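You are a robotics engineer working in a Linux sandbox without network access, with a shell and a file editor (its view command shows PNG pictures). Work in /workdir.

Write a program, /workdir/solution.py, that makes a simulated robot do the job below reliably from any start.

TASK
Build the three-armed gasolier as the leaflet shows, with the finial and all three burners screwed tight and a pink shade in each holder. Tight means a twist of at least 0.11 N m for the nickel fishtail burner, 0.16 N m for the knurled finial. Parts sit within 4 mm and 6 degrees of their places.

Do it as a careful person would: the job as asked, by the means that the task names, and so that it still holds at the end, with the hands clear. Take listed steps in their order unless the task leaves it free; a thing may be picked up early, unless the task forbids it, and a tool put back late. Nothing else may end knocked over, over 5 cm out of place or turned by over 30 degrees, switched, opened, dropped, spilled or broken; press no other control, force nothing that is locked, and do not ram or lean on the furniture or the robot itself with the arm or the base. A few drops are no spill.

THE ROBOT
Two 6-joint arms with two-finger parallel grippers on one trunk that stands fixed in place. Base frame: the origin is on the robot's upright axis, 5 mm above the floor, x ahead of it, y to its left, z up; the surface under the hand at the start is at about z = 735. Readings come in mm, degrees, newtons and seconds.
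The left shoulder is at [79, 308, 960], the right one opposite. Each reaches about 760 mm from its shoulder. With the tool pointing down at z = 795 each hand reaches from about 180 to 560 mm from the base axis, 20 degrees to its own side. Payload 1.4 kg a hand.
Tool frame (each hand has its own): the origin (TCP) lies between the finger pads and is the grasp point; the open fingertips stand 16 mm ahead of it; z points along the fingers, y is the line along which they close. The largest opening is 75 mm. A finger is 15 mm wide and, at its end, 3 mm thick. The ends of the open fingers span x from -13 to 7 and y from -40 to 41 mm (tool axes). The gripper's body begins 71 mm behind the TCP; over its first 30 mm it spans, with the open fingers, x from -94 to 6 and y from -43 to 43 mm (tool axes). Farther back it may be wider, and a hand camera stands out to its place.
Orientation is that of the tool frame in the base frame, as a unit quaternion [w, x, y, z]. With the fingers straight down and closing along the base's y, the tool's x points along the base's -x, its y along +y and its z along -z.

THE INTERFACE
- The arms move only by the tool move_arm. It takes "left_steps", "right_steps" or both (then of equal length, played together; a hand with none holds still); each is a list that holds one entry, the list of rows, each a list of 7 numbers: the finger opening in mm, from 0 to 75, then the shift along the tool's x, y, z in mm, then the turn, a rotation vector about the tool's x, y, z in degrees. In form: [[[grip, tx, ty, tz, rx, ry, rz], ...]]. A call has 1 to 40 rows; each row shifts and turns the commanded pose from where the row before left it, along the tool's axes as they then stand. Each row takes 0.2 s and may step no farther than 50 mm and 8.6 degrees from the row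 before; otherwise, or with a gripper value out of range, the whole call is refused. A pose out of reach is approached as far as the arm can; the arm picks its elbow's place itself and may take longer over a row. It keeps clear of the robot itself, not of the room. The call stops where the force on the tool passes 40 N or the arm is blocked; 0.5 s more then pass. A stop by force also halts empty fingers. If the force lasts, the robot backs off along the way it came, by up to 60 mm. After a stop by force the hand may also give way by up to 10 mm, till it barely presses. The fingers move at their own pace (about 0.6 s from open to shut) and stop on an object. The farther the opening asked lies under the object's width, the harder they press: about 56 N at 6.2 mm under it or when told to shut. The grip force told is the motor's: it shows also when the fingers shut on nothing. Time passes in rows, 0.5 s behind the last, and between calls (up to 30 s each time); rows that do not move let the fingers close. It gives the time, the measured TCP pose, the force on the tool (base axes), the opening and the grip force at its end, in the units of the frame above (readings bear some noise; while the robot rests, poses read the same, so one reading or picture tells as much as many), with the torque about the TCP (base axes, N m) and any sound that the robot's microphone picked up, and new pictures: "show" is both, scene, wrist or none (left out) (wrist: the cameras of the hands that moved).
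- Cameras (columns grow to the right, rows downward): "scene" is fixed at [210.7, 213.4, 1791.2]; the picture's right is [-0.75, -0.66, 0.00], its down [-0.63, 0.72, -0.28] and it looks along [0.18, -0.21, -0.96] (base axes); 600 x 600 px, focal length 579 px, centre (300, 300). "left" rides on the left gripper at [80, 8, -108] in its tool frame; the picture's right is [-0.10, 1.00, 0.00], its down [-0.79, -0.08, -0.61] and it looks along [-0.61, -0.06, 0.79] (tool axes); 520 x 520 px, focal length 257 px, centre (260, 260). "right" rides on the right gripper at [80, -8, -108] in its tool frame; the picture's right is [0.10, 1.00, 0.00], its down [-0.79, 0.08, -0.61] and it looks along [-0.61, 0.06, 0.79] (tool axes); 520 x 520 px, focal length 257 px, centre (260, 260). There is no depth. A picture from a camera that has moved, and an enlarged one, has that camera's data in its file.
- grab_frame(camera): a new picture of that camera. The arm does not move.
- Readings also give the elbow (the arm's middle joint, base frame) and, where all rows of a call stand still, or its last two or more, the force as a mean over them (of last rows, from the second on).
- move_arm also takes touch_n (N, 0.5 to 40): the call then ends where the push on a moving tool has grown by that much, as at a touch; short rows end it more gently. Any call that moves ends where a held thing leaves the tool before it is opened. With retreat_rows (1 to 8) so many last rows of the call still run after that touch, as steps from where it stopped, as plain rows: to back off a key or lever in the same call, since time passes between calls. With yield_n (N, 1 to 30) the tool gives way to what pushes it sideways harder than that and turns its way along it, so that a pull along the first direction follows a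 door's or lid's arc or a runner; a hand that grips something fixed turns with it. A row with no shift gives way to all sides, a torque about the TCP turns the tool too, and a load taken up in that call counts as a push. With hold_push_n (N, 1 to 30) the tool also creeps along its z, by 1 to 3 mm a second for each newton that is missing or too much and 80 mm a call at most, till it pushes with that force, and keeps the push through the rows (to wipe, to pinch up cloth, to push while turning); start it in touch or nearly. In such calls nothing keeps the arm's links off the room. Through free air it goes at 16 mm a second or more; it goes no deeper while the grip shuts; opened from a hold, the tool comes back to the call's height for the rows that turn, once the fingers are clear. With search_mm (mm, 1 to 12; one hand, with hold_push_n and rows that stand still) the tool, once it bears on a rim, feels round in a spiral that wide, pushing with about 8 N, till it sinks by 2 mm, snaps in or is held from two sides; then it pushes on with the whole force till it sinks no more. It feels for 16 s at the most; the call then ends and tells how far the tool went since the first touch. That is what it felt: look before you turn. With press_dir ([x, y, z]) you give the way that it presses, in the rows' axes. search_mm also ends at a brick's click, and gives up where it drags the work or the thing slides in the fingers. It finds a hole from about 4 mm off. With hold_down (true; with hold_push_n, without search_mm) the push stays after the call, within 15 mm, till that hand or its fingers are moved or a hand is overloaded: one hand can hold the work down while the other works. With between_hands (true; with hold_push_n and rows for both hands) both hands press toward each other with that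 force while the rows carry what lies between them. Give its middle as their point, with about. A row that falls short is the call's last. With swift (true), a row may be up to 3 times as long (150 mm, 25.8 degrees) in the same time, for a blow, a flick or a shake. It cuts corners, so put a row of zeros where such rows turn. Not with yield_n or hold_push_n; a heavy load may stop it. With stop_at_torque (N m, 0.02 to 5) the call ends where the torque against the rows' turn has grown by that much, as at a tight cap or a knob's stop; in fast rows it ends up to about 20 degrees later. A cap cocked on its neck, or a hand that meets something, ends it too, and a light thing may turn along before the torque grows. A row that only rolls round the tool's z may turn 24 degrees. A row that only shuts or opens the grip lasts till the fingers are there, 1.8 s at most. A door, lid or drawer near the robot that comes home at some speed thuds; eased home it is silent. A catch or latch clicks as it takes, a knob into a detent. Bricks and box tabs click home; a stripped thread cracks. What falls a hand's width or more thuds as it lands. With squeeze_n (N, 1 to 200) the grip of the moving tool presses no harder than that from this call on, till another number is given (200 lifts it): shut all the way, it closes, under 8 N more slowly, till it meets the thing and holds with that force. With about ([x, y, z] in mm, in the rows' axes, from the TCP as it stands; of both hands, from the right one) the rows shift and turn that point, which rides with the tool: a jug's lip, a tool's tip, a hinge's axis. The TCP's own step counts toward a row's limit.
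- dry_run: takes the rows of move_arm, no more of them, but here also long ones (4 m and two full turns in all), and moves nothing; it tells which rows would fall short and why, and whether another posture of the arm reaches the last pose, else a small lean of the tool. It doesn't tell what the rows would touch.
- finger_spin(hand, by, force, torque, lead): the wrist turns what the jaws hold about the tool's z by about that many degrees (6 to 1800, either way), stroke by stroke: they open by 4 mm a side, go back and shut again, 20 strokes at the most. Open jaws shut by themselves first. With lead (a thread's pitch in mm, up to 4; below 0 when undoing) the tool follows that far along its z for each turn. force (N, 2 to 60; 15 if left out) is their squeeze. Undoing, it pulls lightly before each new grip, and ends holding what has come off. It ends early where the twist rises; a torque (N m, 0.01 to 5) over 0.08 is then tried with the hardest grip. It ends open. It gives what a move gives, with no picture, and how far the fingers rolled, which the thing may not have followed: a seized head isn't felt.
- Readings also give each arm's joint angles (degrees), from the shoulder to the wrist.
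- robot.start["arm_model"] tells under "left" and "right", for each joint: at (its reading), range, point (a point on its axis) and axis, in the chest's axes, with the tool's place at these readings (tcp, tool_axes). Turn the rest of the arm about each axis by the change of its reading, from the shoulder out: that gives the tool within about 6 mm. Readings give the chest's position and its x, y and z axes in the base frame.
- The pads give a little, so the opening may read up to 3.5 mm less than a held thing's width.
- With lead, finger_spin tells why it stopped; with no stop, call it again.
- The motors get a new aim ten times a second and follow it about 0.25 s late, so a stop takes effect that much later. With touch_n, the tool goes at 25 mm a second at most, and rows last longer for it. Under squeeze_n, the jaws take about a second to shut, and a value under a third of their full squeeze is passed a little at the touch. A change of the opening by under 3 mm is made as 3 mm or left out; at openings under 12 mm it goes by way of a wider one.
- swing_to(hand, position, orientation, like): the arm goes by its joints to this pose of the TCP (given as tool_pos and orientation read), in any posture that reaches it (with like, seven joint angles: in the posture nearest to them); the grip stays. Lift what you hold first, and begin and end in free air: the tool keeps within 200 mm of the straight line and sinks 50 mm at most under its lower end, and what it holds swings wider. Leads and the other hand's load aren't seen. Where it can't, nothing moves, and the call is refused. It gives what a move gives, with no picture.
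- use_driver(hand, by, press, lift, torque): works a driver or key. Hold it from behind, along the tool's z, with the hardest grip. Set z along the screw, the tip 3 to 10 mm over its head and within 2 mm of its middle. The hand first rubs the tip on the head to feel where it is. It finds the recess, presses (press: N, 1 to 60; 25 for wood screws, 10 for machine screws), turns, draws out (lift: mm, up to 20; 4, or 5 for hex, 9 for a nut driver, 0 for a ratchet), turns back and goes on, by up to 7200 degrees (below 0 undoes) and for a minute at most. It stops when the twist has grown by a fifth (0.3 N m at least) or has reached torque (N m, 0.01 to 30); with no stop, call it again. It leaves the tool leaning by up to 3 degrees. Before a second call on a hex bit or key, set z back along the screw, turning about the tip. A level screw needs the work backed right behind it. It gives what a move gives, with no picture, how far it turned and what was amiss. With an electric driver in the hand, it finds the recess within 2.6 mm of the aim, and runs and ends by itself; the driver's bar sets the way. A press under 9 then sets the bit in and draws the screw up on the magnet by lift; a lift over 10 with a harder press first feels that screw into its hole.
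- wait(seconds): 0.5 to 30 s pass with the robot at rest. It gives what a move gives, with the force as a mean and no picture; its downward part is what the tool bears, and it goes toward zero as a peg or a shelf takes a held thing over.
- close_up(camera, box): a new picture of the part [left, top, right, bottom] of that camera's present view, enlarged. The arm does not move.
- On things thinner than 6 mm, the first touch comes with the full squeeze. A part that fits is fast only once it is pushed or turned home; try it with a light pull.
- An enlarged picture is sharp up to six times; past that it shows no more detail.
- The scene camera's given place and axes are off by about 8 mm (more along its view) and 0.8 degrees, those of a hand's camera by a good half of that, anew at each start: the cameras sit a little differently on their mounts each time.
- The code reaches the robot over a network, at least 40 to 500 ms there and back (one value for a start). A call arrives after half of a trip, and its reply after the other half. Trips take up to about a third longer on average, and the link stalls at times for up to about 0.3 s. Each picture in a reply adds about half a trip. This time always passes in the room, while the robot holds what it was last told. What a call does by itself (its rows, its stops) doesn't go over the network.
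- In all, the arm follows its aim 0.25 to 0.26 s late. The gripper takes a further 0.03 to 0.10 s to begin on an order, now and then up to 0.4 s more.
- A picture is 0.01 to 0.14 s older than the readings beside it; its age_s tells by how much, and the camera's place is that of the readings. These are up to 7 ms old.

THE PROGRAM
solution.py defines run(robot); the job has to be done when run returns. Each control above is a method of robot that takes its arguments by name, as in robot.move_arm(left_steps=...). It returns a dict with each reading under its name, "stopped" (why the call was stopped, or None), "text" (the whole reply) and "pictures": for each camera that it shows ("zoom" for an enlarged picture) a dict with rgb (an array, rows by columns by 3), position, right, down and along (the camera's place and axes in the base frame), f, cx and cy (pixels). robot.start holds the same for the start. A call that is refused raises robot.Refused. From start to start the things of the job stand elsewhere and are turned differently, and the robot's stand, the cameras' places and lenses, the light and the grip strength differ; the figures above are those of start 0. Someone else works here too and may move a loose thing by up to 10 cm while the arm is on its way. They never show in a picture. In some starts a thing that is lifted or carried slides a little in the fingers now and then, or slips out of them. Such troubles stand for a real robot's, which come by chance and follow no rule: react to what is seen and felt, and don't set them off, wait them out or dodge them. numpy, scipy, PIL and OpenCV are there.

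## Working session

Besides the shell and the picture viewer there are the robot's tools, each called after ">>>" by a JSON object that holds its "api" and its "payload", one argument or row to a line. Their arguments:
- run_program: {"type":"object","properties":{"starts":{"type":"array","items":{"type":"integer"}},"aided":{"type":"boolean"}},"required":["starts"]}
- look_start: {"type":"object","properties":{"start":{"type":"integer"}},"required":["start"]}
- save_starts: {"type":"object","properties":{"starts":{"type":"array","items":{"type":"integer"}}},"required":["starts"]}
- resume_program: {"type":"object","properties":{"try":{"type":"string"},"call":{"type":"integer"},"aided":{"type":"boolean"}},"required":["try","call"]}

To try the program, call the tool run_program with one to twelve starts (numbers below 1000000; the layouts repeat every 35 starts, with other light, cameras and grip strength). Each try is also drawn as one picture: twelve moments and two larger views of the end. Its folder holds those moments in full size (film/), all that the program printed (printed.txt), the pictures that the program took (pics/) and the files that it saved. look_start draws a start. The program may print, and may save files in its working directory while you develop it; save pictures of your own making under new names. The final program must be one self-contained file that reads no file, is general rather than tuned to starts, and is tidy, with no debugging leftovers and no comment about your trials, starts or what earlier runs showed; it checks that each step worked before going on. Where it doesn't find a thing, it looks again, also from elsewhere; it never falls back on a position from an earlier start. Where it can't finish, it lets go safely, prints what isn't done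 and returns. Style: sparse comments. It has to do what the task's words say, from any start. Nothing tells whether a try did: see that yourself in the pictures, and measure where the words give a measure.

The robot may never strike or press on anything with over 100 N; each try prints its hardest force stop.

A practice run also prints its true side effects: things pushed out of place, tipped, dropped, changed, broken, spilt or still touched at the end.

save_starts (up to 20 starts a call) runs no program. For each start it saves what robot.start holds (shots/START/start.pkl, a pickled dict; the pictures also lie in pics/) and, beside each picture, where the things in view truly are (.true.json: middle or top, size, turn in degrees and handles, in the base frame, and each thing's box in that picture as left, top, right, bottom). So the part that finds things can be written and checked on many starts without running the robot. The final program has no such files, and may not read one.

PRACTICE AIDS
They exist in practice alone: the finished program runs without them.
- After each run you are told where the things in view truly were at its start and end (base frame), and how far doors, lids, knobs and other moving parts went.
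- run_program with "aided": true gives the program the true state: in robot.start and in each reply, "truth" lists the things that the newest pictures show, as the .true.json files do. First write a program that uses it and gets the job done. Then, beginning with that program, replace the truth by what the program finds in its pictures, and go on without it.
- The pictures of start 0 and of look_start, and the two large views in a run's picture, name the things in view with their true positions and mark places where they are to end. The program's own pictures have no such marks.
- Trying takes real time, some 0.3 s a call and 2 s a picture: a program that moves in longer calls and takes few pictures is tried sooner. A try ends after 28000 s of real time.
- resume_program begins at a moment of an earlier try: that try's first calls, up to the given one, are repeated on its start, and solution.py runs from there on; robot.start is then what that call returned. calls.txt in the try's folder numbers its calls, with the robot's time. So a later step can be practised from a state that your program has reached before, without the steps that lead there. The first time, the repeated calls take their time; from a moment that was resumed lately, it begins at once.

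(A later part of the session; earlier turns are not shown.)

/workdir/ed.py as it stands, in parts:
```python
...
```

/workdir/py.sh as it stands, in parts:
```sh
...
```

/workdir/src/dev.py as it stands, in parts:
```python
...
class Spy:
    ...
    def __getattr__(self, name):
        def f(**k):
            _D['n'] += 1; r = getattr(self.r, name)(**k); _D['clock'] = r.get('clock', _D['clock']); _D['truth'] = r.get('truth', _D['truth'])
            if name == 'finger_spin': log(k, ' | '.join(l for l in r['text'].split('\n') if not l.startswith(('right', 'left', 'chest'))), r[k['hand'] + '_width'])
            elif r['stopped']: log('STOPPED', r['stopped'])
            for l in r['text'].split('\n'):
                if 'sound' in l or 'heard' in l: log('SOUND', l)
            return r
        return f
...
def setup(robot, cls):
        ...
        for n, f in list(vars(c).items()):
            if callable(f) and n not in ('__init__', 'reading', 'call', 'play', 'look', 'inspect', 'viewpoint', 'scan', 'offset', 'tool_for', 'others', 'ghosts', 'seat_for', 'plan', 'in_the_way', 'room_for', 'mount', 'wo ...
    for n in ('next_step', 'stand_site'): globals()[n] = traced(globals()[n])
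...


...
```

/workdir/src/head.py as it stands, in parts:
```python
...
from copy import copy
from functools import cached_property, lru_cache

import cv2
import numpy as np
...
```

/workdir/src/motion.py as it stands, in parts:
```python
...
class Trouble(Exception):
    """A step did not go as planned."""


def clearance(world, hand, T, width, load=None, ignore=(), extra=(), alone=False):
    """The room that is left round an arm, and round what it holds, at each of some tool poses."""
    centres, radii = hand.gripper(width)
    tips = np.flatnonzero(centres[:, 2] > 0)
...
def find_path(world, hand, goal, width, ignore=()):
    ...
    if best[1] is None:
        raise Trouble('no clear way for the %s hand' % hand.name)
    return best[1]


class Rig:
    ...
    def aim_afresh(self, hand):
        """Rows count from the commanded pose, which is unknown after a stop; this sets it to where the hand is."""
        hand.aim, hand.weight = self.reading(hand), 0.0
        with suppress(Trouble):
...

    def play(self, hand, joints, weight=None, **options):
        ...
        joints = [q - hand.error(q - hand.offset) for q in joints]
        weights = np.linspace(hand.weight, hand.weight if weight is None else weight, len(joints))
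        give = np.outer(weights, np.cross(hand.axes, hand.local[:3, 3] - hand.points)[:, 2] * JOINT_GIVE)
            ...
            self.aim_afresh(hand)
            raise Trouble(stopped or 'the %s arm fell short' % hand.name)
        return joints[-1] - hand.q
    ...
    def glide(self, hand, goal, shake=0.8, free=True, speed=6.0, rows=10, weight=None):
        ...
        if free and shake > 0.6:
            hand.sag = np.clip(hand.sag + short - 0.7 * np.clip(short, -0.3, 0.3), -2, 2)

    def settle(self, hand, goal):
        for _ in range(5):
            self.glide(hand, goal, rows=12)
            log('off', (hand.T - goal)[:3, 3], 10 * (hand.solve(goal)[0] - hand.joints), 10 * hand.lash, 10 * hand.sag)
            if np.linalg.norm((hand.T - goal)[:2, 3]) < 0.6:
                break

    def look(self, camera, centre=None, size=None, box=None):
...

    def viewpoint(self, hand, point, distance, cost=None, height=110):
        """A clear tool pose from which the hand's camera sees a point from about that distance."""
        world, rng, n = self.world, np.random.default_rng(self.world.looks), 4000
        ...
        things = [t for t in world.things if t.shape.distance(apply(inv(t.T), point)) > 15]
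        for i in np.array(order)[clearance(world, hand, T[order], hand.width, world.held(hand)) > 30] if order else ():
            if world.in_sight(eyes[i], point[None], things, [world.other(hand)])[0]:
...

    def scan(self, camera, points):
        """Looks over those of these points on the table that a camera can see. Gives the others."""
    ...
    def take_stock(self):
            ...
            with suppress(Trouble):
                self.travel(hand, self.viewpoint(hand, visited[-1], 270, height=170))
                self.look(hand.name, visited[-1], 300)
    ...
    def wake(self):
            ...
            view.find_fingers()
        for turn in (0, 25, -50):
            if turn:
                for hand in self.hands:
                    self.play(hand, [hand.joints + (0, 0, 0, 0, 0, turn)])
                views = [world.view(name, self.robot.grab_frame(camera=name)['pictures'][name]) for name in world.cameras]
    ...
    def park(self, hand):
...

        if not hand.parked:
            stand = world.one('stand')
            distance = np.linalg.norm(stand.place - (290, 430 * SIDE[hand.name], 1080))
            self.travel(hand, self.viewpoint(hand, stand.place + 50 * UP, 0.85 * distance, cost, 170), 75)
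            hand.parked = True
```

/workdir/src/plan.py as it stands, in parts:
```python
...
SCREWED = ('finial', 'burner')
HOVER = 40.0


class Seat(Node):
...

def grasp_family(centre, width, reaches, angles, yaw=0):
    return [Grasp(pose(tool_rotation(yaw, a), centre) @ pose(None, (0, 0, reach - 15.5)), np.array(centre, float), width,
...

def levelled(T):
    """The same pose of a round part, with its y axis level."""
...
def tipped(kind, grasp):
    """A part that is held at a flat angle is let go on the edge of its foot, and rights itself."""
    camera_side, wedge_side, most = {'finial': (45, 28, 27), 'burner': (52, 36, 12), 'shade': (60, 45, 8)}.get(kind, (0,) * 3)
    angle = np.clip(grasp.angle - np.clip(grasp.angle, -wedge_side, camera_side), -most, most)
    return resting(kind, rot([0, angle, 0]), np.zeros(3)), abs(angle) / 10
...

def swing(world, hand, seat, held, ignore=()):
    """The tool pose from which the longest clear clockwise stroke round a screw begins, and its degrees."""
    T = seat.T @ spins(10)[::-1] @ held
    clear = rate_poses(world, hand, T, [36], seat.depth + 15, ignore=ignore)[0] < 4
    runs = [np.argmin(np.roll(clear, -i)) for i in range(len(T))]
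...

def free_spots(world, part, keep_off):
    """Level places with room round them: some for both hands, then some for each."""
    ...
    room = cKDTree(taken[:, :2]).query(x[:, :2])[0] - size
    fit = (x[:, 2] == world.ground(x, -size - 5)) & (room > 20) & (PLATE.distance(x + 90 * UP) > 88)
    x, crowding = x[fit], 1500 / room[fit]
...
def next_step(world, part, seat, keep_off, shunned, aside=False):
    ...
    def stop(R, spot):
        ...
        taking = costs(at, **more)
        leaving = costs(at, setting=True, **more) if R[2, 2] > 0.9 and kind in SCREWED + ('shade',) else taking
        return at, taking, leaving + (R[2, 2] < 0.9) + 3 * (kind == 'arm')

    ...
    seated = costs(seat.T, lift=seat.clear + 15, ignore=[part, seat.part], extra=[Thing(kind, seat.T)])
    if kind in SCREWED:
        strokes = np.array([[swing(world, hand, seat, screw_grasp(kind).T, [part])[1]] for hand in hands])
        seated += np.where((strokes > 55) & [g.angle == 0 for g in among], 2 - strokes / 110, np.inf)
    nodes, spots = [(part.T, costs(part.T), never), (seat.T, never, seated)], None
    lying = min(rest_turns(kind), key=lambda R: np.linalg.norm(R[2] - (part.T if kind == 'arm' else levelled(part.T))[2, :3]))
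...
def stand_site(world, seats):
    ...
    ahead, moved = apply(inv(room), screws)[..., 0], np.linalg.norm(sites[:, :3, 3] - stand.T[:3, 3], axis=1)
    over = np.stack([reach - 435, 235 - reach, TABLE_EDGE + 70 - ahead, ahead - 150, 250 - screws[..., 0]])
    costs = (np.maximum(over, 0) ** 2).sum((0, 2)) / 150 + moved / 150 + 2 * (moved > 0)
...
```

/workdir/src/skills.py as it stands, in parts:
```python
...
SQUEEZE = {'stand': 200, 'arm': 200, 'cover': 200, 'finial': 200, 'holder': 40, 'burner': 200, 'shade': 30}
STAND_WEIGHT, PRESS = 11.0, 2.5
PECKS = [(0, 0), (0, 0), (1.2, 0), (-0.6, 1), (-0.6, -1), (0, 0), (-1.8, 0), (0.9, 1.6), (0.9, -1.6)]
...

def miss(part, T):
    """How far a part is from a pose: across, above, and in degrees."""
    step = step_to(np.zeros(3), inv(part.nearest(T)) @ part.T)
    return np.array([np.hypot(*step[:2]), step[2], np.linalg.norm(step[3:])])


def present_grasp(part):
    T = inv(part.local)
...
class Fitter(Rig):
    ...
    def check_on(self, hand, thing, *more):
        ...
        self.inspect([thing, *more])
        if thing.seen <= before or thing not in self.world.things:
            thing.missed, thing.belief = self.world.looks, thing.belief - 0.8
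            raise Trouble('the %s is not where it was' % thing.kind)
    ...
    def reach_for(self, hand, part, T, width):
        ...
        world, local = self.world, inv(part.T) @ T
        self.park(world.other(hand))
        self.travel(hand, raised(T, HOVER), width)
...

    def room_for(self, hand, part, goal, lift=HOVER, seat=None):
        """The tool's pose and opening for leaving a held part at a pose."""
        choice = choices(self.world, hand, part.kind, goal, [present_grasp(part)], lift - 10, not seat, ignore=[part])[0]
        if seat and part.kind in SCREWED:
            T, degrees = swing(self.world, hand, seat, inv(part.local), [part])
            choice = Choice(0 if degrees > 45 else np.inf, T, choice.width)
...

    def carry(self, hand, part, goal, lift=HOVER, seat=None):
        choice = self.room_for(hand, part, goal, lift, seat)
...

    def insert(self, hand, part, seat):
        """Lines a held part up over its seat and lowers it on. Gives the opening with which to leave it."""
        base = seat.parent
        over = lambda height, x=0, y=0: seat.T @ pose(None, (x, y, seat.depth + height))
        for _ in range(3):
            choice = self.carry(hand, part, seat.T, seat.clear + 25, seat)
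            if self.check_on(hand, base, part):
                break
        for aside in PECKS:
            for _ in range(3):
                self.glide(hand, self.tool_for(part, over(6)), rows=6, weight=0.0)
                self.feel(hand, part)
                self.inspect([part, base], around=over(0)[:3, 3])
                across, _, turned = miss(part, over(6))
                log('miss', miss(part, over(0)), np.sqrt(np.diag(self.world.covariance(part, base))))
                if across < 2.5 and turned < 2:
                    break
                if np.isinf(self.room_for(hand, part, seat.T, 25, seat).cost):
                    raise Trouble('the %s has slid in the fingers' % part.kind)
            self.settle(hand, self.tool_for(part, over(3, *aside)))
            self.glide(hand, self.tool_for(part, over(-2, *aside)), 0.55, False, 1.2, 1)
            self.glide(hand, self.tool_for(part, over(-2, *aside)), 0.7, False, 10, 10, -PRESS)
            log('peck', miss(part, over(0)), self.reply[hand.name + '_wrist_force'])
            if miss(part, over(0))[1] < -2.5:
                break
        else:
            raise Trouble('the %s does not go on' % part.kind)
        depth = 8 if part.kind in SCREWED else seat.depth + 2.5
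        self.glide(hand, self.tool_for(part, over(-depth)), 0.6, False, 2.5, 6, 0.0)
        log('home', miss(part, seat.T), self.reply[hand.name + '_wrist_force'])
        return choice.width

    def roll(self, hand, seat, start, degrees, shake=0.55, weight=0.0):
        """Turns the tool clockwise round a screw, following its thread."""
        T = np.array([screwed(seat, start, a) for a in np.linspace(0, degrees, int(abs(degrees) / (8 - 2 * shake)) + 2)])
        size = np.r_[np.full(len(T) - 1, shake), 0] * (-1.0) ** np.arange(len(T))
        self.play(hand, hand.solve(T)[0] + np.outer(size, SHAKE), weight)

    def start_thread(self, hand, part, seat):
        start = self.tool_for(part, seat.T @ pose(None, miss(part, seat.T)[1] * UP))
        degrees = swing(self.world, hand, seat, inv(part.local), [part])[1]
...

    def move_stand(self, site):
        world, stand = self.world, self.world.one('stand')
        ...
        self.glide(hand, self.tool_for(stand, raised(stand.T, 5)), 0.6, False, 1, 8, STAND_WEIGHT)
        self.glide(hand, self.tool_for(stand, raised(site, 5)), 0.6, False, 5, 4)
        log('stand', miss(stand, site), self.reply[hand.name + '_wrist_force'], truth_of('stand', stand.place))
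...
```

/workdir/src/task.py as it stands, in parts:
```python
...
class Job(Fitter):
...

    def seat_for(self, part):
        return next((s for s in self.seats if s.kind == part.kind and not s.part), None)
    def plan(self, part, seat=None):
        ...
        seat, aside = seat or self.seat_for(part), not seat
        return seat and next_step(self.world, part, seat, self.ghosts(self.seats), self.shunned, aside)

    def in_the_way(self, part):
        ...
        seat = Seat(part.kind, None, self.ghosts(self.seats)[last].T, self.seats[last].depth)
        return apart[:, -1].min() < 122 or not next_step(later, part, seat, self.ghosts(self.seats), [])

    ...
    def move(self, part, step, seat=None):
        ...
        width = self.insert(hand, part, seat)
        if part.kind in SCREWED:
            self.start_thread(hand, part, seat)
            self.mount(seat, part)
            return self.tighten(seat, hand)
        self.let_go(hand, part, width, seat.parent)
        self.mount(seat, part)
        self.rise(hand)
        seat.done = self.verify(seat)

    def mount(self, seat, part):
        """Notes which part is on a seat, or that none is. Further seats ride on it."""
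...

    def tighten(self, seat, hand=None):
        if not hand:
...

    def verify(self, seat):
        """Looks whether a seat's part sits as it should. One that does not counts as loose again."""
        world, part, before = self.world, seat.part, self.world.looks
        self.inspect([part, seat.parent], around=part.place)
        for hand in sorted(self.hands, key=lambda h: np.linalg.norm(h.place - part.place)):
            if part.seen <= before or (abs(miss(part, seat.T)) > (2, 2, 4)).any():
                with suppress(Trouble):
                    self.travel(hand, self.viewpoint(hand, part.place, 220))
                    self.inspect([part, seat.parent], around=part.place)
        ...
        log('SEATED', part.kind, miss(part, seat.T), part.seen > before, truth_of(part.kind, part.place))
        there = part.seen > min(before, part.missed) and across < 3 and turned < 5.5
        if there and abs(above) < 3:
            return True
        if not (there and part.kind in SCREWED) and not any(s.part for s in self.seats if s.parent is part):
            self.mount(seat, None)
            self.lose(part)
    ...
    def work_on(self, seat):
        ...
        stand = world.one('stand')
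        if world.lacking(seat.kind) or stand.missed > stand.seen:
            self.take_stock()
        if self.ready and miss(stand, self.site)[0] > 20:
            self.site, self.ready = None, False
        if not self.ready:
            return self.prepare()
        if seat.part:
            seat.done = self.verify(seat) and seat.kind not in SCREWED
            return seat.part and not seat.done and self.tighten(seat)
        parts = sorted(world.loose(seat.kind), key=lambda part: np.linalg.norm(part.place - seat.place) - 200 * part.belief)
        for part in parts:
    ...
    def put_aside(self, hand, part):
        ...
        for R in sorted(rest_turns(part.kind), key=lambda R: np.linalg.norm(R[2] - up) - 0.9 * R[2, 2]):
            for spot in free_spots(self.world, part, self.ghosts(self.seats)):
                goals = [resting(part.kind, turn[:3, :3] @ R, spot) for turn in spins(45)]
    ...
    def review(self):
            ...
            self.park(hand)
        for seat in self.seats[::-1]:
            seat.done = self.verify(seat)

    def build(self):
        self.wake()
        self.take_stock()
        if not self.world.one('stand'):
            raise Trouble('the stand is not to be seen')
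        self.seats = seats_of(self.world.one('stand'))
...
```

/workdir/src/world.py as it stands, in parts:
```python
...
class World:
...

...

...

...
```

```bash
cd /workdir && cat > tmp/e.py <<'E'
from ed import *
# world
sub('world','''    def pin(self, thing, T, sd):
        """The thing is known to have about this pose on its parent."""
        J = np.linalg.solve(Node(thing.T).twists(), thing.twists()) @ self.jacobian(thing, thing.parent)
        self.update(J, step_to(np.zeros(3), inv(thing.T) @ thing.nearest(T)), np.diag(np.square(sd)))
''','''    def jolt(self, size):
        """A touch may have shifted the stand, and the arms in their sockets."""
        stand = self.one('stand')
        self.loosen(stand, size * STAND_SHIFT)
        for arm in self.all('arm'):
            if arm.parent is stand:
                self.loosen(arm, (0, 0, 0.1, 0.2, 0.3, 0.6), arm.T)
''')
sub('world','''BOARDS = ('board', 'rack')''','''STAND_SHIFT = np.array([1, 1, 0, 0, 0, 1.5])
BOARDS = ('board', 'rack')''')
sub('world','''        if thing.parent and shown > 0.4 and (poor or fit.edges < 0.4) and scale > 0.6:
            wide = np.diag([4, 4, 4, min(3 * turn, 9), min(3 * turn, 9), 3 * (thing.kind not in ROUND)]) ** 2
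''','''        mounted = isinstance(thing.parent, Thing)
        if thing.parent and shown > 0.4 and (poor or fit.edges < 0.4) and scale > 0.6:
            wide = np.diag([4, 4, 4, min(3 * turn, 9), min(3 * turn, 9), 3 * (thing.kind not in ROUND)]) ** 2
            if mounted:
                J = 3 * world.jacobian(thing)[:, world.slots[world.one('stand')]] * STAND_SHIFT
                wide = wide / 4 + J @ J.T
''')
sub('world','''                world.doubt(self.camera, 0.03)
''','''                world.doubt(self.camera, 0.03)
                if mounted:
                    world.jolt(2)
''')
# motion
sub('motion','''        for _ in range(5):
            self.glide(hand, goal, rows=12)
            log('off', (hand.T - goal)[:3, 3], 10 * (hand.solve(goal)[0] - hand.joints), 10 * hand.lash, 10 * hand.sag)
            if np.linalg.norm((hand.T - goal)[:2, 3]) < 0.6:
                break
''','''        for near_enough in (0.6, 0.7, 0.8, 1, 1):
            self.glide(hand, goal, rows=12)
            log('off', (hand.T - goal)[:3, 3], 10 * (hand.solve(goal)[0] - hand.joints), 10 * hand.lash, 10 * hand.sag)
            if np.linalg.norm((hand.T - goal)[:2, 3]) < near_enough:
                break
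''')
sub('motion','''    def viewpoint(self, hand, point, distance, cost=None, height=110):
        """A clear tool pose from which the hand's camera sees a point from about that distance."""''','''    def face(self, hand, point, distance, cost=None, height=110):
        """Takes a hand to where its camera sees a point from about that distance."""''')
between('motion','''        for i in np.array(order)[clearance''','''    def scan(''','''        order = np.array(order)[clearance(world, hand, T[order], 75) > 30] if order else ()
        for i in islice((i for i in order if world.in_sight(eyes[i], point[None], things, [world.other(hand)])[0]), 3):
            with suppress(Blocked):
                return self.travel(hand, T[i], 75)
        raise Blocked('no place to look from')

''')
sub('motion','''                self.travel(hand, self.viewpoint(hand, visited[-1], 270, height=170))''','''                self.make_way(hand)
                self.face(hand, visited[-1], 270, height=170)''')
sub('motion','''        if not hand.parked:
            stand = world.one('stand')
''','''        stand = world.one('stand')
        if stand and not hand.parked:
''')
sub('motion','''            self.travel(hand, self.viewpoint(hand, stand.place + 50 * UP, 0.85 * distance, cost, 170), 75)
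            hand.parked = True
''','''            self.face(hand, stand.place + 50 * UP, 0.85 * distance, cost, 170)
            hand.parked = True

    def make_way(self, hand):
        try:
            self.park(self.world.other(hand))
        except Blocked:
            with suppress(Blocked):
                self.park(hand)
                self.park(self.world.other(hand))
''')
sub('motion','''    """A step did not go as planned."""
''','''    """A step did not go as planned."""


class Blocked(Trouble):
    """There is no clear way; nothing has moved."""
''')
sub('motion',"raise Trouble('no clear way","raise Blocked('no clear way")
sub('head','from functools import cached_property, lru_cache\n','from functools import cached_property, lru_cache\nfrom itertools import islice\n')
sub('dev',"'viewpoint', ","")
E
sh py.sh tmp/e.py; cat > tmp/a.py <<'E'
from dbg import *
g,n=unp('runs/024_start0/s746.pkl'); W=g.world
for h in g.hands: print(h.name,h.T[:3,3],h.joints,h.parked,clearance(W,h,h.T[None],75))
g,n=unp('runs/024_start0/s878.pkl'); W=g.world
for h in g.hands: print(h.name,h.T[:3,3],h.joints,h.parked,clearance(W,h,h.T[None],75))
E
sh py.sh tmp/a.py; grep -E "^ (746|877|878) " runs/024_start0/log.txt | cut -c1-120 | grep -E "travel|park|TROUBLE" | uniq | head -20
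```

```text
left [ 277.16  296.21 1003.09] [-20.54  -3.78 108.59  78.01  58.15 -11.64] True [40.]
right [381.96  89.99 779.67] [45.32 64.82 52.25 63.01 86.12 75.24] False [14.81]
left [281.33 335.92 966.38] [-38.37 -12.78 127.04  65.88  36.64 -71.11] True [40.]
right [ 332.5  -343.94  994.23] [-25.86  -0.3  104.69  70.81  55.17 -35.64] True [40.]
 746  1543          park right
 746  1543            travel right [ 459.5 -343.8  992.3]/58 75
 746  1543              TROUBLE no clear way for the right hand
 746  1543            TROUBLE no clear way for the right hand
 746  1543          TROUBLE no clear way for the right hand
 746  1543        TROUBLE no clear way for the right hand
 746  1543      TROUBLE no clear way for the right hand
 746  1543    TROUBLE no clear way for the right hand
 746  1543          park right
 746  1543            travel right [ 459.5 -343.8  992.3]/58 75
 746  1543              TROUBLE no clear way for the right hand
 746  1543            TROUBLE no clear way for the right hand
 746  1543          TROUBLE no clear way for the right hand
 746  1543        TROUBLE no clear way for the right hand
 746  1543      TROUBLE no clear way for the right hand
 746  1543    TROUBLE no clear way for the right hand
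 746  1543          park left
 746  1543          travel right [406.6  79.5 795.7]/20 71.00
 877  1816          park left
 877  1816            travel left [280.4 333.6 966.5]/54 75
```

```bash
cd /workdir && awk '($1>=618 && $1<=643)||($1>=668 && $1<=676)' runs/024_start0/log.txt | sed -E 's/ +/ /g' | cut -c1-170
```

```text
 618 1336 . right x2.2 0.1s hol
 618 1336 set_grip right 0 squeeze_n=40
 619 1338 rise right
 619 1338 glide right [ 273.6 -173.1 806.7]/30 0.50 speed=4 rows=1 weight=0.00
 620 1342 feel right holder[ 274. -171. 790.]
 621 1342 . right x2.2 0.1s hol sha
 622 1342 . left x6.1 0.1s hol arm
 623 1342 . scene x6.0 0.1s hol sha arm
 623 1342 insert right holder[ 274. -170. 790.] holder[461. -24. 843.]
 623 1342 carry right holder[ 274. -170. 790.] [460.6 -24.2 843.5]/2 37.90 holder[461. -24. 843.]
 623 1342 travel right [462.2 -27.1 903.2]/30
 624 1347 feel right holder[470. -32. 891.]
 624 1347 -> (0.67 [462.2 -27.1 865.3]/30 71.00)
 624 1347 check_on right arm[420. -27. 830.] holder[470. -32. 891.]
 625 1347 . right x1.2 0.9s arm bur hol sha sha fin arm cov(2)
 626 1347 . right x2.2 0.3s hol sha cov
 627 1347 . left x4.4 0.5s hol sha fin bur cov
 628 1347 . scene x5.5 0.4s hol fin bur cov
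 628 1347 -> True
 628 1347 glide right [462.9 -26.9 883.9]/30 rows=6 weight=0.00
 629 1354 feel right holder[470. -30. 870.]
 630 1354 . right x2.0 0.3s hol cov
 631 1354 . left x4.9 0.4s arm(2) hol sha sha fin bur cov
 632 1354 . scene x5.7 0.4s arm hol fin bur cov
 632 1354 miss [9.5 4.6 0.5] [0.3 0.4 0.4 0.4 0.4 1.6]
 632 1354 glide right [461.8 -31.8 885.1]/30 rows=6 weight=0.00
 633 1360 feel right holder[462. -31. 868.]
 634 1360 . right x2.1 0.3s hol cov
 635 1360 . left x5.1 0.4s arm hol sha sha fin bur cov
 636 1360 . scene x5.9 0.3s hol fin bur cov
 636 1360 miss [2.4 3.4 0. ] [0.2 0.4 0.3 0.4 0.3 1.6]
 636 1360 settle right [461.7 -31.9 882. ]/30
 636 1360 glide right [461.7 -31.9 882. ]/30 rows=12
 637 1366 off [-0.4 -2.2 -0.3] [ 2.5 1.3 -2.8 -1. -0.3 1.9] [-1.1 0.4 -0.1 0.1 -0.5 -0.4] [ 1. -13.3 19.1 -10.8 1.7 -1.8]
 637 1366 glide right [461.7 -31.9 882. ]/30 rows=12
 638 1369 off [ 1.5 -0.2 1.1] [ 0.8 1.3 0.2 2.4 -0.4 -0.3] [-1.5 -0.4 0.1 0.1 -0.5 -0.4] [ 0.7 -13.1 19.2 -10. 1.5 -2. ]
 638 1369 glide right [461.7 -31.9 882. ]/30 rows=12
 639 1373 off [ 0.5 -0.8 0.4] [ 0.8 1.3 -0.7 0.5 -1.4 -0.3] [-1.2 0.1 -0.1 -0.1 -0.5 -0.4] [ 0.6 -12.7 19. -9.9 0.9 -2.2]
 639 1373 glide right [461.7 -31.9 882. ]/30 rows=12
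 640 1377 off [-0.1 -0.8 0.4] [ 0.8 2.1 -2.4 1.3 -0.4 0.8] [-0.4 0.4 -0.1 0.1 0.5 0.4] [ 0.7 -11.9 18.2 -9.4 1. -1.9]
 640 1377 glide right [461.7 -31.9 882. ]/30 rows=12
 641 1380 off [ 0.1 -0.7 0.3] [ 0.8 -0.1 1.2 -2.5 -0.4 0.7] [-1.1 -0.4 0.1 -0.1 0.5 -0.4] [ 0.6 -12.1 18.6 -10.2 1. -1.8]
 641 1380 glide right [461.5 -31.9 877. ]/30 0.55 False 1.20 1
 642 1382 glide right [461.5 -31.9 877. ]/30 0.70 False 10 10 -2.50
 643 1386 peck [ 0.9 -4. 0.2] [3.5, 0.7, 0.5]
 643 1386 glide right [461.1 -31.9 863.6]/30 0.60 False 2.50 6 0.00
 668 1428 . right x1.3 0.6s bur hol hol sha sha arm cov
 669 1428 . right x2.6 0.3s hol cov
 670 1428 . left x4.4 0.5s sta hol sha fin bur arm(4)
 671 1428 . scene x6.0 0.1s hol
 671 1428 -> True
 671 1428 glide right [297.3 62.1 884.5]/2 rows=6 weight=0.00
 672 1435 feel right holder[308. 56. 876.]
 673 1435 . right x2.7 0.3s sta hol bur
 674 1435 . left x5.3 0.4s sta hol fin bur
 675 1435 . scene x6.0 0.1s hol
 675 1435 miss [9. 9.8 0.4] [0.3 0.3 0.3 0.3 0.3 2.4]
 675 1435 glide right [297.1 62.3 884.9]/1 rows=6 weight=0.00
 676 1440 feel right holder[302. 59. 872.]
```

```bash
cd /workdir && grep -E " (off|settle) " runs/024_start0/log.txt | awk '/settle/{if(l)print h,l; h=$4} / off /{l=$0} END{print h,l}' | sed -E 's/ +/ /g; s/off .*\[([^]]*)\]$/\1/' ; sed -n '1,3p' runs/024_start0/calls.txt | cut -c1-300; grep -n -i -E "short|reach" runs/024_start0/calls.txt | cut -c1-250 | head
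```

```text
left 198 361 -0.2 -1.4 -4.4 -1.4 1.5 -0. 
left 231 432 -0.6 -1.6 -3.9 -0.8 0.2 0.7
left 236 445 -0.3 -4.7 -6.1 2.5 -0.1 0.1
left 243 461  0. -4.3 -6.2 1.1 -0.3 -0.4
left 254 492 -1. -2.8 -3.7 -0.9 0.1 0. 
left 259 504 -0.9 -4. -4.3 -0.6 -0.2 -0.2
left 268 532 -0.6 -3.4 -3.4 0. -0.2 0.1
left 274 548 -0.6 -2.9 -4.9 0.4 -0.2 -0.4
left 283 576 -0.1 -2.2 -5. 0.4 0.5 0.8
left 292 603 -0.6 -2.9 -3.8 -0.1 0.1 0.2
left 343 690 -0.7 -0.9 -3.5 2.1 0. -0.2
left 381 769 -0.9 -1.9 -6.4 0.6 0.2 0.6
left 418 846  0.2 -1. -5. 1.1 0.2 0.8
left 478 962 -0.5 -1.2 -2. -0.9 -0.9 0.8
right 641 1380  0.6 -12.1 18.6 -10.2 1. -1.8
right 684 1460  4.7 -8.6 17.3 -9. 3.3 3.1
right 1041 2132  4.1 -10.1 13.6 -3.5 5.1 3. 
1 7.8 s close_up
2 8.7 s close_up
3 9.8 s close_up
```

```bash
cd /workdir && cat > tmp/e.py <<'E'
from ed import *
sub('motion','''-0.3, 0.3), -2, 2)
''','''-0.3, 0.3), -2, 2)
            if np.abs(hand.sag - JOINT_SAG).max() > 0.9:
                log('SAG', hand.name, 10 * hand.sag)
                self.aim_afresh(hand)
''')
sub('motion',"hand.aim, hand.weight = self.reading(hand), 0.0","hand.aim, hand.weight, hand.sag = self.reading(hand), 0.0, JOINT_SAG")
sub('motion',"hand.sag = np.clip(hand.sag + short - 0.7 * np.clip(short, -0.3, 0.3), -2, 2)","hand.sag = hand.sag + short - 0.7 * np.clip(short, -0.3, 0.3)")
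# plan
between('plan','def grasp_family(','def levelled(','''def grasp_family(centre, width, reaches, angles, yaw=0, lean=0):
    """Reaches say how far the fingertips pass the gripped point, each with its cost."""
    return [Grasp(pose(tool_rotation(yaw, angle, lean), centre) @ pose(None, (0, 0, reach - 15.5)),
                  np.array(centre, float), width, cost, angle) for reach, cost in reaches for angle in angles]


@lru_cache(None)
def grasps(kind):
    steep, any_way = range(-50, 61, 10), range(-120, 121, 10)
    if kind == 'arm':
        families = [((0, 0, 33), 14.5, [(6, 0)], steep, yaw) for yaw in (0, 180)]
        families += [((20, 0, 31.5), 8.7, [(6 - abs(lean) / 20, 3 + abs(lean) / 60)], steep[::1 + bool(lean)], yaw, lean)
                     for yaw in (0, 180) for lean in range(-75, 76, 15)]
        families += [((STUD_OUT, 0, 40), 22, [(5, 5)], steep[1::2] if yaw % 180 != 90 else any_way, yaw)
                     for yaw in range(0, 360, 30)]
        return [grasp for family in families for grasp in grasp_family(*family)]
    height, width, reaches, angles = {
        'stand': (112, 5.5, [(12, 0)], steep), 'cover': (6.5, 58, [(4.3, 0), (2.3, 1.5)], [*steep, 45, -125, 130]),
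        'holder': (12, 51, [(7, 0), (3, 1.5)], [*steep, -125, 130]), 'shade': (38, 57.2, [(9, 0), (3, 1.5)], any_way),
        'finial': (9, 24.1, [(5.5, 0), (2.5, 2)], any_way), 'burner': (21, 19.7, [(5, 0), (2, 2)], any_way)}[kind]
    by_its_ends = [grasp for yaw in (90, 270) for lean in (90, -90) if kind == 'burner'
                   for grasp in grasp_family((0, 0, 18.5), 37, [(4, 3)], [0], yaw, lean)]
    return grasp_family((0, 0, height), width, reaches, angles) + by_its_ends


''')
sub('plan','''    camera_side, wedge_side, most = {'finial': (45, 28, 27), 'burner': (52, 36, 12), 'shade': (60, 45, 8)}.get(kind, (0,) * 3)
''','''    camera_side, wedge_side, most = TIPPING.get(kind, (0, 0, 0))
''')
sub('plan','HOVER = 40.0\n','''HOVER = 40.0
TIPPING = {'finial': (45, 28, 27), 'burner': (52, 36, 12), 'shade': (60, 45, 8), 'holder': (60, 45, 72), 'cover': (60, 45, 72)}
''')
between('plan','def free_spots(','    fit = (x[:, 2]','''def screw_grasp(world, seat):
    """The hand and grasp that give a long stroke round a screwed part, with the tool as straight as may be."""
    above, best = max(miss(seat.part, seat.T)[1], 0), (-np.inf, None, None, None)
    for hand in world.hands.values():
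        for grasp in grasps(seat.kind):
            if abs(grasp.angle) <= 40 and not grasp.cost:
                T, degrees = swing(world, hand, seat, raised(grasp.T, above))
                if degrees > 35:
                    best = max(best, (degrees - 3 * abs(grasp.angle), hand, grasp, T), key=lambda option: option[0])
    if best[1] is None:
        raise Trouble('no room to turn the %s' % seat.kind)
    return best[1:]


def free_spots(world, part, keep_off):
    """Level places with room round them, away from some points: first for both hands, then for each."""
    x = np.stack(np.meshgrid(np.arange(TABLE_EDGE + 55, 200, 12), np.arange(-500, 400, 12), 0), -1).reshape(-1, 3)
    x, size = apply(world.room, x), min(part.shape.radius, 35 + 15 * (part.kind == 'arm'))
    x[:, 2] = world.ground(x, size + 5)
    taken = [apply(t.T, t.shape.skin(20)) for t in world.all('leaflet', 'nipple', *COUNT) if t is not part]
    taken = np.vstack(taken + [keep_off, apply(world.one('rack').T, RACK_SOCKETS.skin(20))])
    room = cKDTree(taken[:, :2]).query(x[:, :2])[0] - size
''')
sub('plan','def swing(world, hand, seat, held, ignore=()):','def swing(world, hand, seat, held):')
sub('plan','seat.depth + 15, ignore=ignore)','seat.depth + 15, ignore=[seat.part])')
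between('plan','''    if kind in SCREWED:
        strokes''','''    nodes, spots =''','')
sub('plan',"if R[2, 2] > 0.9 and kind in SCREWED + ('shade',) else taking","if R[2, 2] > 0.9 and kind in TIPPING else taking")
sub('plan',"leaving + (R[2, 2] < 0.9) + 3 * (kind == 'arm')","leaving + (R[2, 2] < 0.9) + 3 * (kind == 'arm' or kind in SCREWED and R[2, 2] > 0.9)")
sub('plan','def levelled(T):','''def miss(part, T):
    """How far a part is from a pose: across, above, and in degrees."""
    step = step_to(np.zeros(3), inv(part.nearest(T)) @ part.T)
    return np.array([np.hypot(*step[:2]), step[2], np.linalg.norm(step[3:])])


def levelled(T):''')
sub('plan','reach - 435','reach - 445')
# skills
between('skills','def miss(part, T):','def present_grasp','')
sub('skills','STAND_WEIGHT, PRESS = 11.0, 2.5','STAND_WEIGHT, PRESS = 11.0, 5.5')
sub('skills','self.park(world.other(hand))','self.make_way(hand)')
between('skills','    def room_for(','    def carry(','''    def room_for(self, hand, part, goal, lift=HOVER, seat=None):
        """The tool's pose and opening for leaving a held part at a pose."""
        return choices(self.world, hand, part.kind, goal, [present_grasp(part)], lift - 10, not seat, ignore=[part])[0]

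''')
between('skills','    def insert(','    def move_stand(','''    def insert(self, hand, part, seat):
        """Lines a held part up over its seat and lowers it on. Gives the opening with which to leave it."""
        world, base = self.world, seat.parent
        over = lambda height, x=0, y=0: seat.T @ pose(None, (x, y, seat.depth + height))
        for _ in range(3):
            choice = self.carry(hand, part, seat.T, seat.clear + 25, seat)
            if self.check_on(hand, base, part):
                break
        if seat.clear > seat.depth:
            self.glide(hand, self.tool_for(part, raised(seat.T, seat.clear + 8)), rows=6)
        for aside in PECKS:
            for _ in range(3):
                self.glide(hand, self.tool_for(part, over(6)), rows=6, weight=0.0)
                self.feel(hand, part)
                self.inspect([part, base], around=over(0)[:3, 3])
                across, _, turned = miss(part, over(6))
                log('miss', miss(part, over(0)), np.sqrt(np.diag(world.covariance(part, base))))
                if across < 3 and turned < 2:
                    break
                if np.isinf(self.room_for(hand, part, seat.T, 25, seat).cost):
                    raise Trouble('the %s has slid in the fingers' % part.kind)
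            self.settle(hand, self.tool_for(part, over(3, *aside)))
            self.glide(hand, self.tool_for(part, over(-2, *aside)), 0.55, False, 1.2, 1)
            self.glide(hand, self.tool_for(part, over(-2, *aside)), 0.75, False, 10, 12, -PRESS)
            world.jolt(0.3)
            log('peck', miss(part, over(0)), self.reply[hand.name + '_wrist_force'])
            if miss(part, over(0))[1] < -2.5:
                break
        else:
            raise Trouble('the %s does not go on' % part.kind)
        depth = 7 if part.kind in SCREWED else seat.depth + 2.5
        self.glide(hand, self.tool_for(part, over(-depth)), 0.6, False, 2.5, 8, 0.0)
        log('home', miss(part, seat.T), self.reply[hand.name + '_wrist_force'])
        return choice.width

    def roll(self, hand, seat, start, degrees, shake=0.55, weight=0.0):
        """Turns the tool clockwise round a screw, following its thread."""
        T = np.array([screwed(seat, start, a) for a in np.linspace(0, degrees, int(abs(degrees) / (8 - 2 * shake)) + 2)])
        size = np.r_[np.full(len(T) - 1, shake), 0] * (-1.0) ** np.arange(len(T))
        self.play(hand, hand.solve(T)[0] + np.outer(size, SHAKE), weight)

    def regrip(self, hand, seat, grasp, squeeze):
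        """Opens, rolls back and grips the screwed part again. Gives the tool's pose and the stroke's length."""
        world, part, before = self.world, seat.part, self.world.looks
        if hand.grip == 0:
            self.set_grip(hand, grasp.width + 12)
        world.loosen(part, (0.1, 0.1, 0.4, 0.3, 0.3, 0))
        world.jolt(0.5)
        for camera in (hand.name, world.other(hand).name, 'scene'):
            if part.seen <= before:
                self.inspect([part, seat.parent], [camera], part.place)
        across, above, turned = miss(part, seat.T)
        log('stroke', miss(part, seat.T), part.seen > before, truth_of(part.kind, part.place))
        if across > 3 or turned > 10 or above > seat.depth + 1:
            raise Trouble('the %s is not on its thread' % part.kind)
        T, degrees = swing(world, hand, seat, raised(grasp.T, max(above, 0)))
        if degrees < 30:
            raise Trouble('no room to turn the %s' % part.kind)
        back = (rotvec(T[:3, :3] @ hand.T[:3, :3].T)[2] + 60) % 360 - 60
        self.roll(hand, seat, screwed(seat, raised(T, 1), back), -back, 0.3)
        self.glide(hand, T, 0.7, rows=6)
        self.set_grip(hand, 0, squeeze_n=squeeze)
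        if abs(hand.width - grasp.width) > 3.5:
            raise Trouble('the %s was not gripped' % part.kind)
        return T, degrees

    def run_down(self, hand, seat, grasp):
        """Turns a part down its thread with a grip that slips before it can turn the stand."""
        part, heights = seat.part, []
        for stroke in range(70):
            T, degrees = self.regrip(hand, seat, grasp, 20)
            heights.append(miss(part, seat.T)[1])
            descent = degrees / 360 * LEAD[seat.kind]
            strokes_to_the_turn = int(540 / degrees) + 1
            if heights[-1] < 0.2 or stroke > strokes_to_the_turn and heights[-1 - strokes_to_the_turn] < heights[-1] + 0.5:
                break
            try:
                self.roll(hand, seat, T, degrees, weight=-2.5 * (stroke == 0))
            except Slip:
                break
            finally:
                log('rolled', degrees, self.reply[hand.name + '_wrist_force'], self.reply[hand.name + '_wrist_torque'])
            if hand.weight:
                self.glide(hand, screwed(seat, T, degrees), 0.55, False, rows=4, weight=0.0)
            part.local = part.local @ pose(None, -min(descent, heights[-1]) * UP)
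        if heights[-1] > 2.5:
            raise Trouble('the %s does not run down its thread' % part.kind)

    def screw_tight(self, hand, seat, grasp):
        """Turns on by degrees, with the full grip, till the wrist feels well over the twist that is asked."""
        world, tight, twists = self.world, TIGHT[seat.kind], [0, 0]
        stand = world.one('stand')
        was = stand.T
        while len(twists) < 70:
            (T, degrees), angle = self.regrip(hand, seat, grasp, 200), 0
            with suppress(Slip):
                while angle < degrees:
                    angle = min(angle + (11 if twists[-1] > 0.4 * tight else 18), degrees)
                    self.glide(hand, screwed(seat, T, angle), 0.6, False, 12, 6)
                    twists.append(seat.T[:3, 2] @ self.reply[hand.name + '_wrist_torque'])
                    felt = np.convolve(twists, np.ones(3) / 3, 'valid')
                    if felt[-1] > 0.6 * tight:
                        world.jolt(1)
                        self.inspect([stand], [hand.name])
                    log('twist', twists[-1].round(2), miss(stand, was), truth_of(seat.kind, seat.place))
                    if felt[-1] > tight + 0.065 or (felt > tight + 0.02).sum() > 5 or (felt.max() > tight + 0.02
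                                                                                       and miss(stand, was)[2] > 4):
                        return self.set_grip(hand, hand.width + 14)
            twists.append(twists[-1])
        raise Trouble('the %s does not get tight' % seat.kind)

''')
sub('skills',"raised(site, 5)), 0.6, False, 5, 4)","raised(site, 5)), 0.75, False, 5, 10)")
sub('motion','''class Blocked(Trouble):''','''class Slip(Trouble):
    """The fingers have lost their hold."""


class Blocked(Trouble):''')
sub('motion',"raise Trouble(stopped or 'the %s arm fell short' % hand.name)","raise (Slip if 'left the tool' in str(stopped) else Trouble)(stopped or 'the %s arm fell short' % hand.name)")
sub('motion',"weights = np.linspace(hand.weight, hand.weight if weight is None else weight, len(joints))",
 "weights = np.interp(range(len(joints)), (-1, min(4, len(joints) - 1)), (hand.weight, hand.weight if weight is None else weight))")
sub('skills','''        if thing.seen <= before or thing not in self.world.things:
''','''        if thing.parent and thing.missed <= before:
            return miss(thing, was)[0] < 15
        if thing.seen <= before or thing not in self.world.things:
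''')
# task
sub('task','''    def seat_for(''','''    def reserved(self):
        """Points that mark the room for the gasolier, and the stand's way to it."""
        ring, site = spins(15)[:, :3, 0], self.site[:3, 3]
        way = np.linspace(self.world.one('stand').T[:3, 3], site, 12)
        points = [apply(t.T, t.shape.skin(20)) for t in self.ghosts(self.seats)] + [site + r * ring for r in (40, 112)]
        return np.vstack(points + [point + 78 * ring for point in way])

    def seat_for(''')
sub('task',"next_step(self.world, part, seat, self.ghosts(self.seats), self.shunned, aside)","next_step(self.world, part, seat, self.reserved(), self.shunned, aside)")
sub('task',"next_step(later, part, seat, self.ghosts(self.seats), [])","next_step(later, part, seat, self.reserved(), [])")
sub('task',"free_spots(self.world, part, self.ghosts(self.seats))","free_spots(self.world, part, self.reserved())")
between('task','''        if part.kind in SCREWED:
            self.start_thread''','    def mount(','''        self.let_go(hand, part, width, seat.parent)
        self.mount(seat, part)
        self.rise(hand)
        seat.done = self.verify(seat) and seat.kind not in SCREWED

''')
between('task','    def tighten(','    def verify(','''    def tighten(self, seat):
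        hand, grasp, T = screw_grasp(self.world, seat)
        self.reach_for(hand, seat.part, T, grasp.width + 12)
        try:
            self.run_down(hand, seat, grasp)
            self.screw_tight(hand, seat, grasp)
        finally:
            self.world.jolt(2)
        self.rise(hand)
        seat.done = self.verify(seat)

''')
sub('task',"self.travel(hand, self.viewpoint(hand, part.place, 220))","self.face(hand, part.place, 220)")
sub('task','''        world, part, before = self.world, seat.part, self.world.looks
        self.inspect([part, seat.parent], around=part.place)''','''        part, before = seat.part, self.world.looks
        self.inspect([part, seat.parent], around=part.place)''')
sub('task',"(abs(miss(part, seat.T)) > (2, 2, 4)).any()","(abs(miss(part, seat.T)) > (2, 8 if seat.kind in SCREWED else 2, 4)).any()")
between('task','''        there = part.seen > min''','''            self.mount(seat, None)''','''        there = part.seen > min(before, part.missed) and across < 3
        if there and abs(above) < 3 and turned < 5.5:
            return True
        if not (there and turned < 10 and part.kind in SCREWED) and not any(s.part for s in self.seats if s.parent is part):
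''')
between('task','''        if world.lacking(seat.kind) or''','''        if self.ready and''','''        known = seat.part or any(part.belief >= 1.3 for part in world.loose(seat.kind))
        if not known or stand.missed > stand.seen or seat.tries % 6 == 0:
            self.take_stock()
''')
sub('task','''            seat.done = self.verify(seat) and seat.kind not in SCREWED
            return seat.part and not seat.done and self.tighten(seat)
''','''            if seat.kind not in SCREWED or seat.part.seen < world.looks - 3 or miss(seat.part, seat.T)[0] > 2:
                seat.done = self.verify(seat) and seat.kind not in SCREWED
            return seat.part and seat.kind in SCREWED and self.tighten(seat)
''')
sub('task','''        if not self.ready:
            return self.prepare()
''','''        if not self.ready:
            seat.tries -= 0.75
            return self.prepare()
''')
sub('task','''        for seat in self.seats[::-1]:
            seat.done = self.verify(seat)
''','''        for seat in self.seats:
            if seat.kind in ('finial', 'shade'):
                seat.done = self.verify(seat)
''')
sub('task','seat.tries > 24','seat.tries > 14')
sub('dev','''            for l in r['text'].split('\\n'):
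                if 'sound' in l or 'heard' in l: log('SOUND', l)''','''            for l in r['text'].split('\\n') if name in ('move_arm', 'swing_to') else ():
                if l and not l.startswith(('right', 'left', 'chest', 'clock')) and not r['stopped']:
                    key = ''.join(c for c in l if not c.isdigit()); _D[key] = _D.get(key, 0) + 1
                    if _D[key] < 12: log('TEXT', l)''')
E
sh py.sh tmp/e.py; python - <<'E'
import pickle,glob
f=sorted(glob.glob('/workdir/runs/008_start35/*.pkl')); print(f[:5])
d=pickle.load(open('/workdir/shots/0/start.pkl','rb')); print(d['text'][:300])
E
grep -rh "text" src/e*.py | head -5; ls runs/00[2-7]*/ | head -30; head -c 1200 runs/003*/printed.txt
```

```text
['/workdir/runs/008_start35/fit.pkl', '/workdir/runs/008_start35/log.pkl']
clock: 0.0
left_tool_pos: [295.0, 413.8, 970.4]
left_orientation: [0.0, -0.002, 1.0, 0.003]
left_wrist_force: [0.3, 0.7, 1.1]
left_wrist_torque: [-0.02, 0.0, 0.0]
left_width: 74.9
left_finger_force: 0.0
left_joint angles: [-22.1, 6.2, 0.0, 100.2, 73.5, 90.2, -21.9]
left_elbow: [105.1, 318.0, 1222.0]
    print(r['text'])
        print(tag,r['left_wrist_force'],r['left_wrist_torque'][2],u['centre'][2],u['yaw'],s['yaw'],truth_of('cover',part.place)['yaw'],'%.1f'%rotvec(hand.T[:3,:3]@T[:3,:3].T)[2],[l for l in r['text'].split('\n') if 'crack' in l or 'ound' in l])
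    short=lambda r:' | '.join(l for l in r['text'].split('\n') if not l.startswith(('right','chest','left_elbow','left_wrist')))
    r=robot.dry_run(left_steps=[[[75,-900,0,0,0,0,0]]]); print('DRY',r['text'])
    r=robot.close_up(camera='left',box=[100,100,200,200]); print('ZOOM',r['text'],r.keys())
runs/003_start0/:
calls.txt
film
film.png
pics
printed.txt
solution.py

runs/005_start0/:
calls.txt
film
film.png
log.pkl
pics
printed.txt
solution.py

runs/005_start2/:
calls.txt
film
film.png
log.pkl
pics
printed.txt
solution.py

runs/005_start4/:
calls.txt
film
film.png
stopped None
text clock: 0.0
left_tool_pos: [295.0, 413.8, 970.4]
left_orientation: [0.0, -0.002, 1.0, 0.003]
left_wrist_force: [0.3, 0.7, 1.1]
left_wrist_torque: [-0.02, 0.0, 0.0]
left_width: 74.9
left_finger_force: 0.0
left_joint angles: [-22.1, 6.2, 0.0, 100.2, 73.5, 90.2, -21.9]
left_elbow: [105.1, 318.0, 1222.0]
right_tool_pos: [324.0, -227.8, 971.8]
right_orientation: [0.006, 0.001, 1.0, 0.005]
right_wrist_force: [0.6, -1.4, -0.4]
right_wrist_torque: [0.02, -0.02, 0.01]
right_width: 74.9
right_finger_force: 0.1
right_joint angles: [13.0, 8.9, 0.0, 96.7, 73.6, 89.6, 13.0]
right_elbow: [119.1, -285.9, 1221.0]
chest position: [0.1, 0.1, 959.8]
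chest axes: [[1.0, -0.0005, 0.0], [0.0005, 1.0, 0.0], [0.0, 0.0, 1.0]]
clock 0.0
left_tool_pos [295.0, 413.8, 970.4]
left_orientation [0.0, -0.002, 1.0, 0.003]
left_wrist_force [0.3, 0.7, 1.1]
left_wrist_torque [-0.02, 0.0, 0.0]
left_width 74.9
left_finger_force 0.0
left_joint angles [-22.1, 6.2, 0.0, 100.2, 73.5, 90.2, -21.9]
left_elbow [105.1, 318.0, 1222.0]
right_tool_pos [324.0, -227.8, 971.8]
right_orientation [0.006, 0.001, 1.0, 0.005]
right_wrist_force [0.6, -1.4, -0.4]
right_wrist_torque [0.02, -0.02, 0.01]
right_width 74.9
right_f
```

```bash
cd /workdir && python - <<'E'
from ed import *
sub('motion','''        for turn in (0, 25, -50):
            if turn:
                for hand in self.hands:
                    self.play''','''        for turn in (0, 25, -50):
            if turn:
                for hand in self.hands:
                    self.play''')
sub('task','''        self.wake()
''','''        self.wake()
        for hand in self.hands:
            self.aim_afresh(hand)
''')
E
cat > plantest.py <<'E'
"""offline planner test with teleporting arms: plantest.py LAYOUT.. (env MOVE=seed shuffles parts by up to 10 cm, V=1 verbose)"""
from dbg import *
import dbg,lay
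dbg.log=lambda *a:None; dbg.truth_of=lambda *a:None; dbg.save=lambda *a:None; dbg._D={'n':0}
FITS={int(f.split('start')[1].split('/')[0])%35:f for f in glob.glob('/workdir/runs/0[01]*/fit.pkl')}
def objs_of(s):
    if s in FITS: return [o for o in pickle.load(open(FITS[s],'rb'))['objs'] if o[0]!='nipple']
    out=[]; rng=np.random.default_rng(s)
    for t in lay.layout(s):
        k=lay.kind_of(t); R=rot([0,0,t['yaw']]); c=np.array([0,0,SHAPES[k].high[2]/2])
        if k=='stand': R=rot([0,0,t['yaw']+90]); c[0]=10
        elif k in FIXTURES: R=rot([0,0,t['yaw']+90]); c[0]=96.5*(k=='leaflet')
        elif k=='arm': c[0]=44.25; R=R@rot([0,t['tilt'],0] if t['tilt']<20 else [t['tilt'],0,0])
        else: R=rot([0,0,rng.uniform(0,360)])@rot([0,t['tilt'],0])
        out.append((k,pose(R,t['centre']-R@c)))
    return out
class Fake(Job):
    def __init__(s,objs):
        W=s.world=World(); o=dict(objs); W.table.local=pose(None,(0,0,o['board'][2,3])); s.hands=list(W.hands.values()); s.out=''; s.n=0
        for h in s.hands: h.q=np.array([-20,6,100,73,90,-20.]); h.parent.local=np.eye(4); h.correct(np.zeros(12)); h.grip=75; h.parked=False; W.cameras[h.name]=Node(camera_mount(h.name),h)
        for k,T in objs:
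            t=W.add(Thing(k,T),np.zeros(6)); t.belief=2; t.seen=10**9
            if k=='stand': W.things.append(Thing('nipple',np.eye(4),t))
        s.__dict__.update(seats=[],shunned=[],site=None,ready=False)
    def wake(s): pass
    def aim_afresh(s,h): pass
    def take_stock(s): s.world.looks+=1
    def look(s,*a,**k): s.world.looks+=1
    inspect=look
    def check_on(s,*a): s.world.looks+=1; return True
    def play(s,h,joints,weight=None,**k):
        q=joints[-1]; h.q=q-h.error(q); h.q=q-h.error(h.q); h.correct(np.zeros(12)); h.parked=False
        if h.grip: h.width=h.grip
    def glide(s,h,T,*a,**k):
        q,m=h.solve(T)
        if m<-3: raise Trouble('out of reach')
        s.play(h,[q])
    def set_grip(s,h,w,**k): h.grip=w; h.width=min(w,75) or s.gw
    def take(s,h,p,g,c): s.gw=g.width; super().take(h,p,g,c)
    def insert(s,h,p,seat):
        c=s.carry(h,p,seat.T,seat.clear+25,seat); s.glide(h,s.tool_for(p,seat.T)); return c.width
    def verify(s,seat): return True
    def move(s,p,step,seat=None):
        s.n+=1; s.out+=' '+p.kind[0]+('*' if not seat else '')+('~' if p.T[2,2]<.7 else '')+step.hand.name[0].upper()+'%d'%step.grasp.angle+('' if step.last else '>')+('(%.0f)'%step.cost if step.cost>(9 if step.last else 15) else '')
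        super().move(p,step,seat)
    def run_down(s,h,seat,g): s.out+='@%d/%d'%(g.angle,swing(s.world,h,seat,g.T)[1])
    def screw_tight(s,*a): pass
    def move_stand(s,site):
        st=s.world.one('stand'); s.out+=' STAND%.0f'%miss(st,site)[0]; s.reply={'left_wrist_force':0,'right_wrist_force':0}; super().move_stand(site); st.local=site
def shuffle(W,rng):
    for t in W.loose():
        if rng.random()<.3:
            for _ in range(20):
                a=rng.uniform(0,360); T=pose(None,rot([0,0,a])@[rng.uniform(40,100),0,0])@t.T; X=apply(T,t.shape.skin(5)); g=W.ground(X)
                if g.min()==g.max()==W.ground(t.place[None])[0] and W.at_work(X).all() and all(u.shape.distance(apply(inv(u.T),X+3*UP)).min()>(2 if u.kind in BOARDS else 8) for u in W.things if u is not t): t.local=T; break
if __name__=='__main__':
  import io,contextlib,collections
  for s in map(int,sys.argv[1:]):
    g=Fake(objs_of(s)); t0=time.process_time(); f=io.StringIO()
    if os.environ.get('MOVE'): shuffle(g.world,np.random.default_rng(s+100*int(os.environ['MOVE'])))
    with contextlib.redirect_stdout(f):
        try: g.build(); res='ok'
        except Trouble as e: k=next(x.kind for x in g.seats if not x.done); res='FAIL %s'%[p.place[:2].round().tolist() for p in g.world.loose(k)]
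    print(s,res,'n%d t%.0f'%(g.n,time.process_time()-t0),g.out if os.environ.get('V') else '',*['%dx%s'%(v,k[13:]) for k,v in collections.Counter(f.getvalue().split('\n')[:-1]).items()],flush=True)
E
(V=1 python plantest.py 0 1 2 > tmp/p1.txt 2>&1 &  V=1 python plantest.py 3 4 5 > tmp/p2.txt 2>&1; wait); cat tmp/p1.txt tmp/p2.txt
```

```text
0 ok n22 t25  s*L0> a*R10> h*R0> b*~L-90> b*~R-60> STAND163 aL10 aL20 aR0(9) cL0 f~L-40@0/240 hR0 hR0 hR0 bR0@0/230 b~L90>(15) b~L-100> b~L70(9)@0/230 b~L70@0/240 sR-10 sL0 s~R120> s~R40
1 ok n20 t14  s*L0> a*L0> b*~L-50> STAND107 aL10 aL30(9) aL30(9) cL0 f~L110> f~R60@0/240 hL30 hL-40 hR40 b~R0>(16) bL0@0/240 b~R70@0/240 bR0@0/230 sL10 sR30 s~R-90> s~R-40
2 ok n16 t9  b*~L90> STAND53 aL0(9) aL20 aL10>(17) aL0 cL0 f~L70@0/230 hL50 hL20 hR30 b~L60@0/230 b~L-50(11)@0/240 bL-10@0/230 s~L-50 sL0 sR30
3 FAIL [[145.0, 452.0]] n5 t47  s*L0> aL-20(10) aL20 aL10 cL0 14x no finial can be reached.
4 ok n17 t11  s*L0> h*L-10> STAND84 aL0(9) aL10(9) aL20 cL0 f~L-50@0/240 hL0 hL-50 hR0 bL0@0/230 b~R-80> b~R60@0/240 b~R60@0/230 sL10 sL0 sR10
5 ok n18 t13  a*L10> c*L0> STAND136 aL0 aL0(9) aL20 cL0 f~L90> f~L70@0/230 hL0 hL0 hL0 b~R70(11)@0/240 bL30@0/240 b~R60(10)@0/240 s~L-50 sL30 sL40 sR30 1x no clear way for the left hand.
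```

```bash
cd /workdir && python build.py dev full && python -c "import solution"
```

```text
(no output)
```

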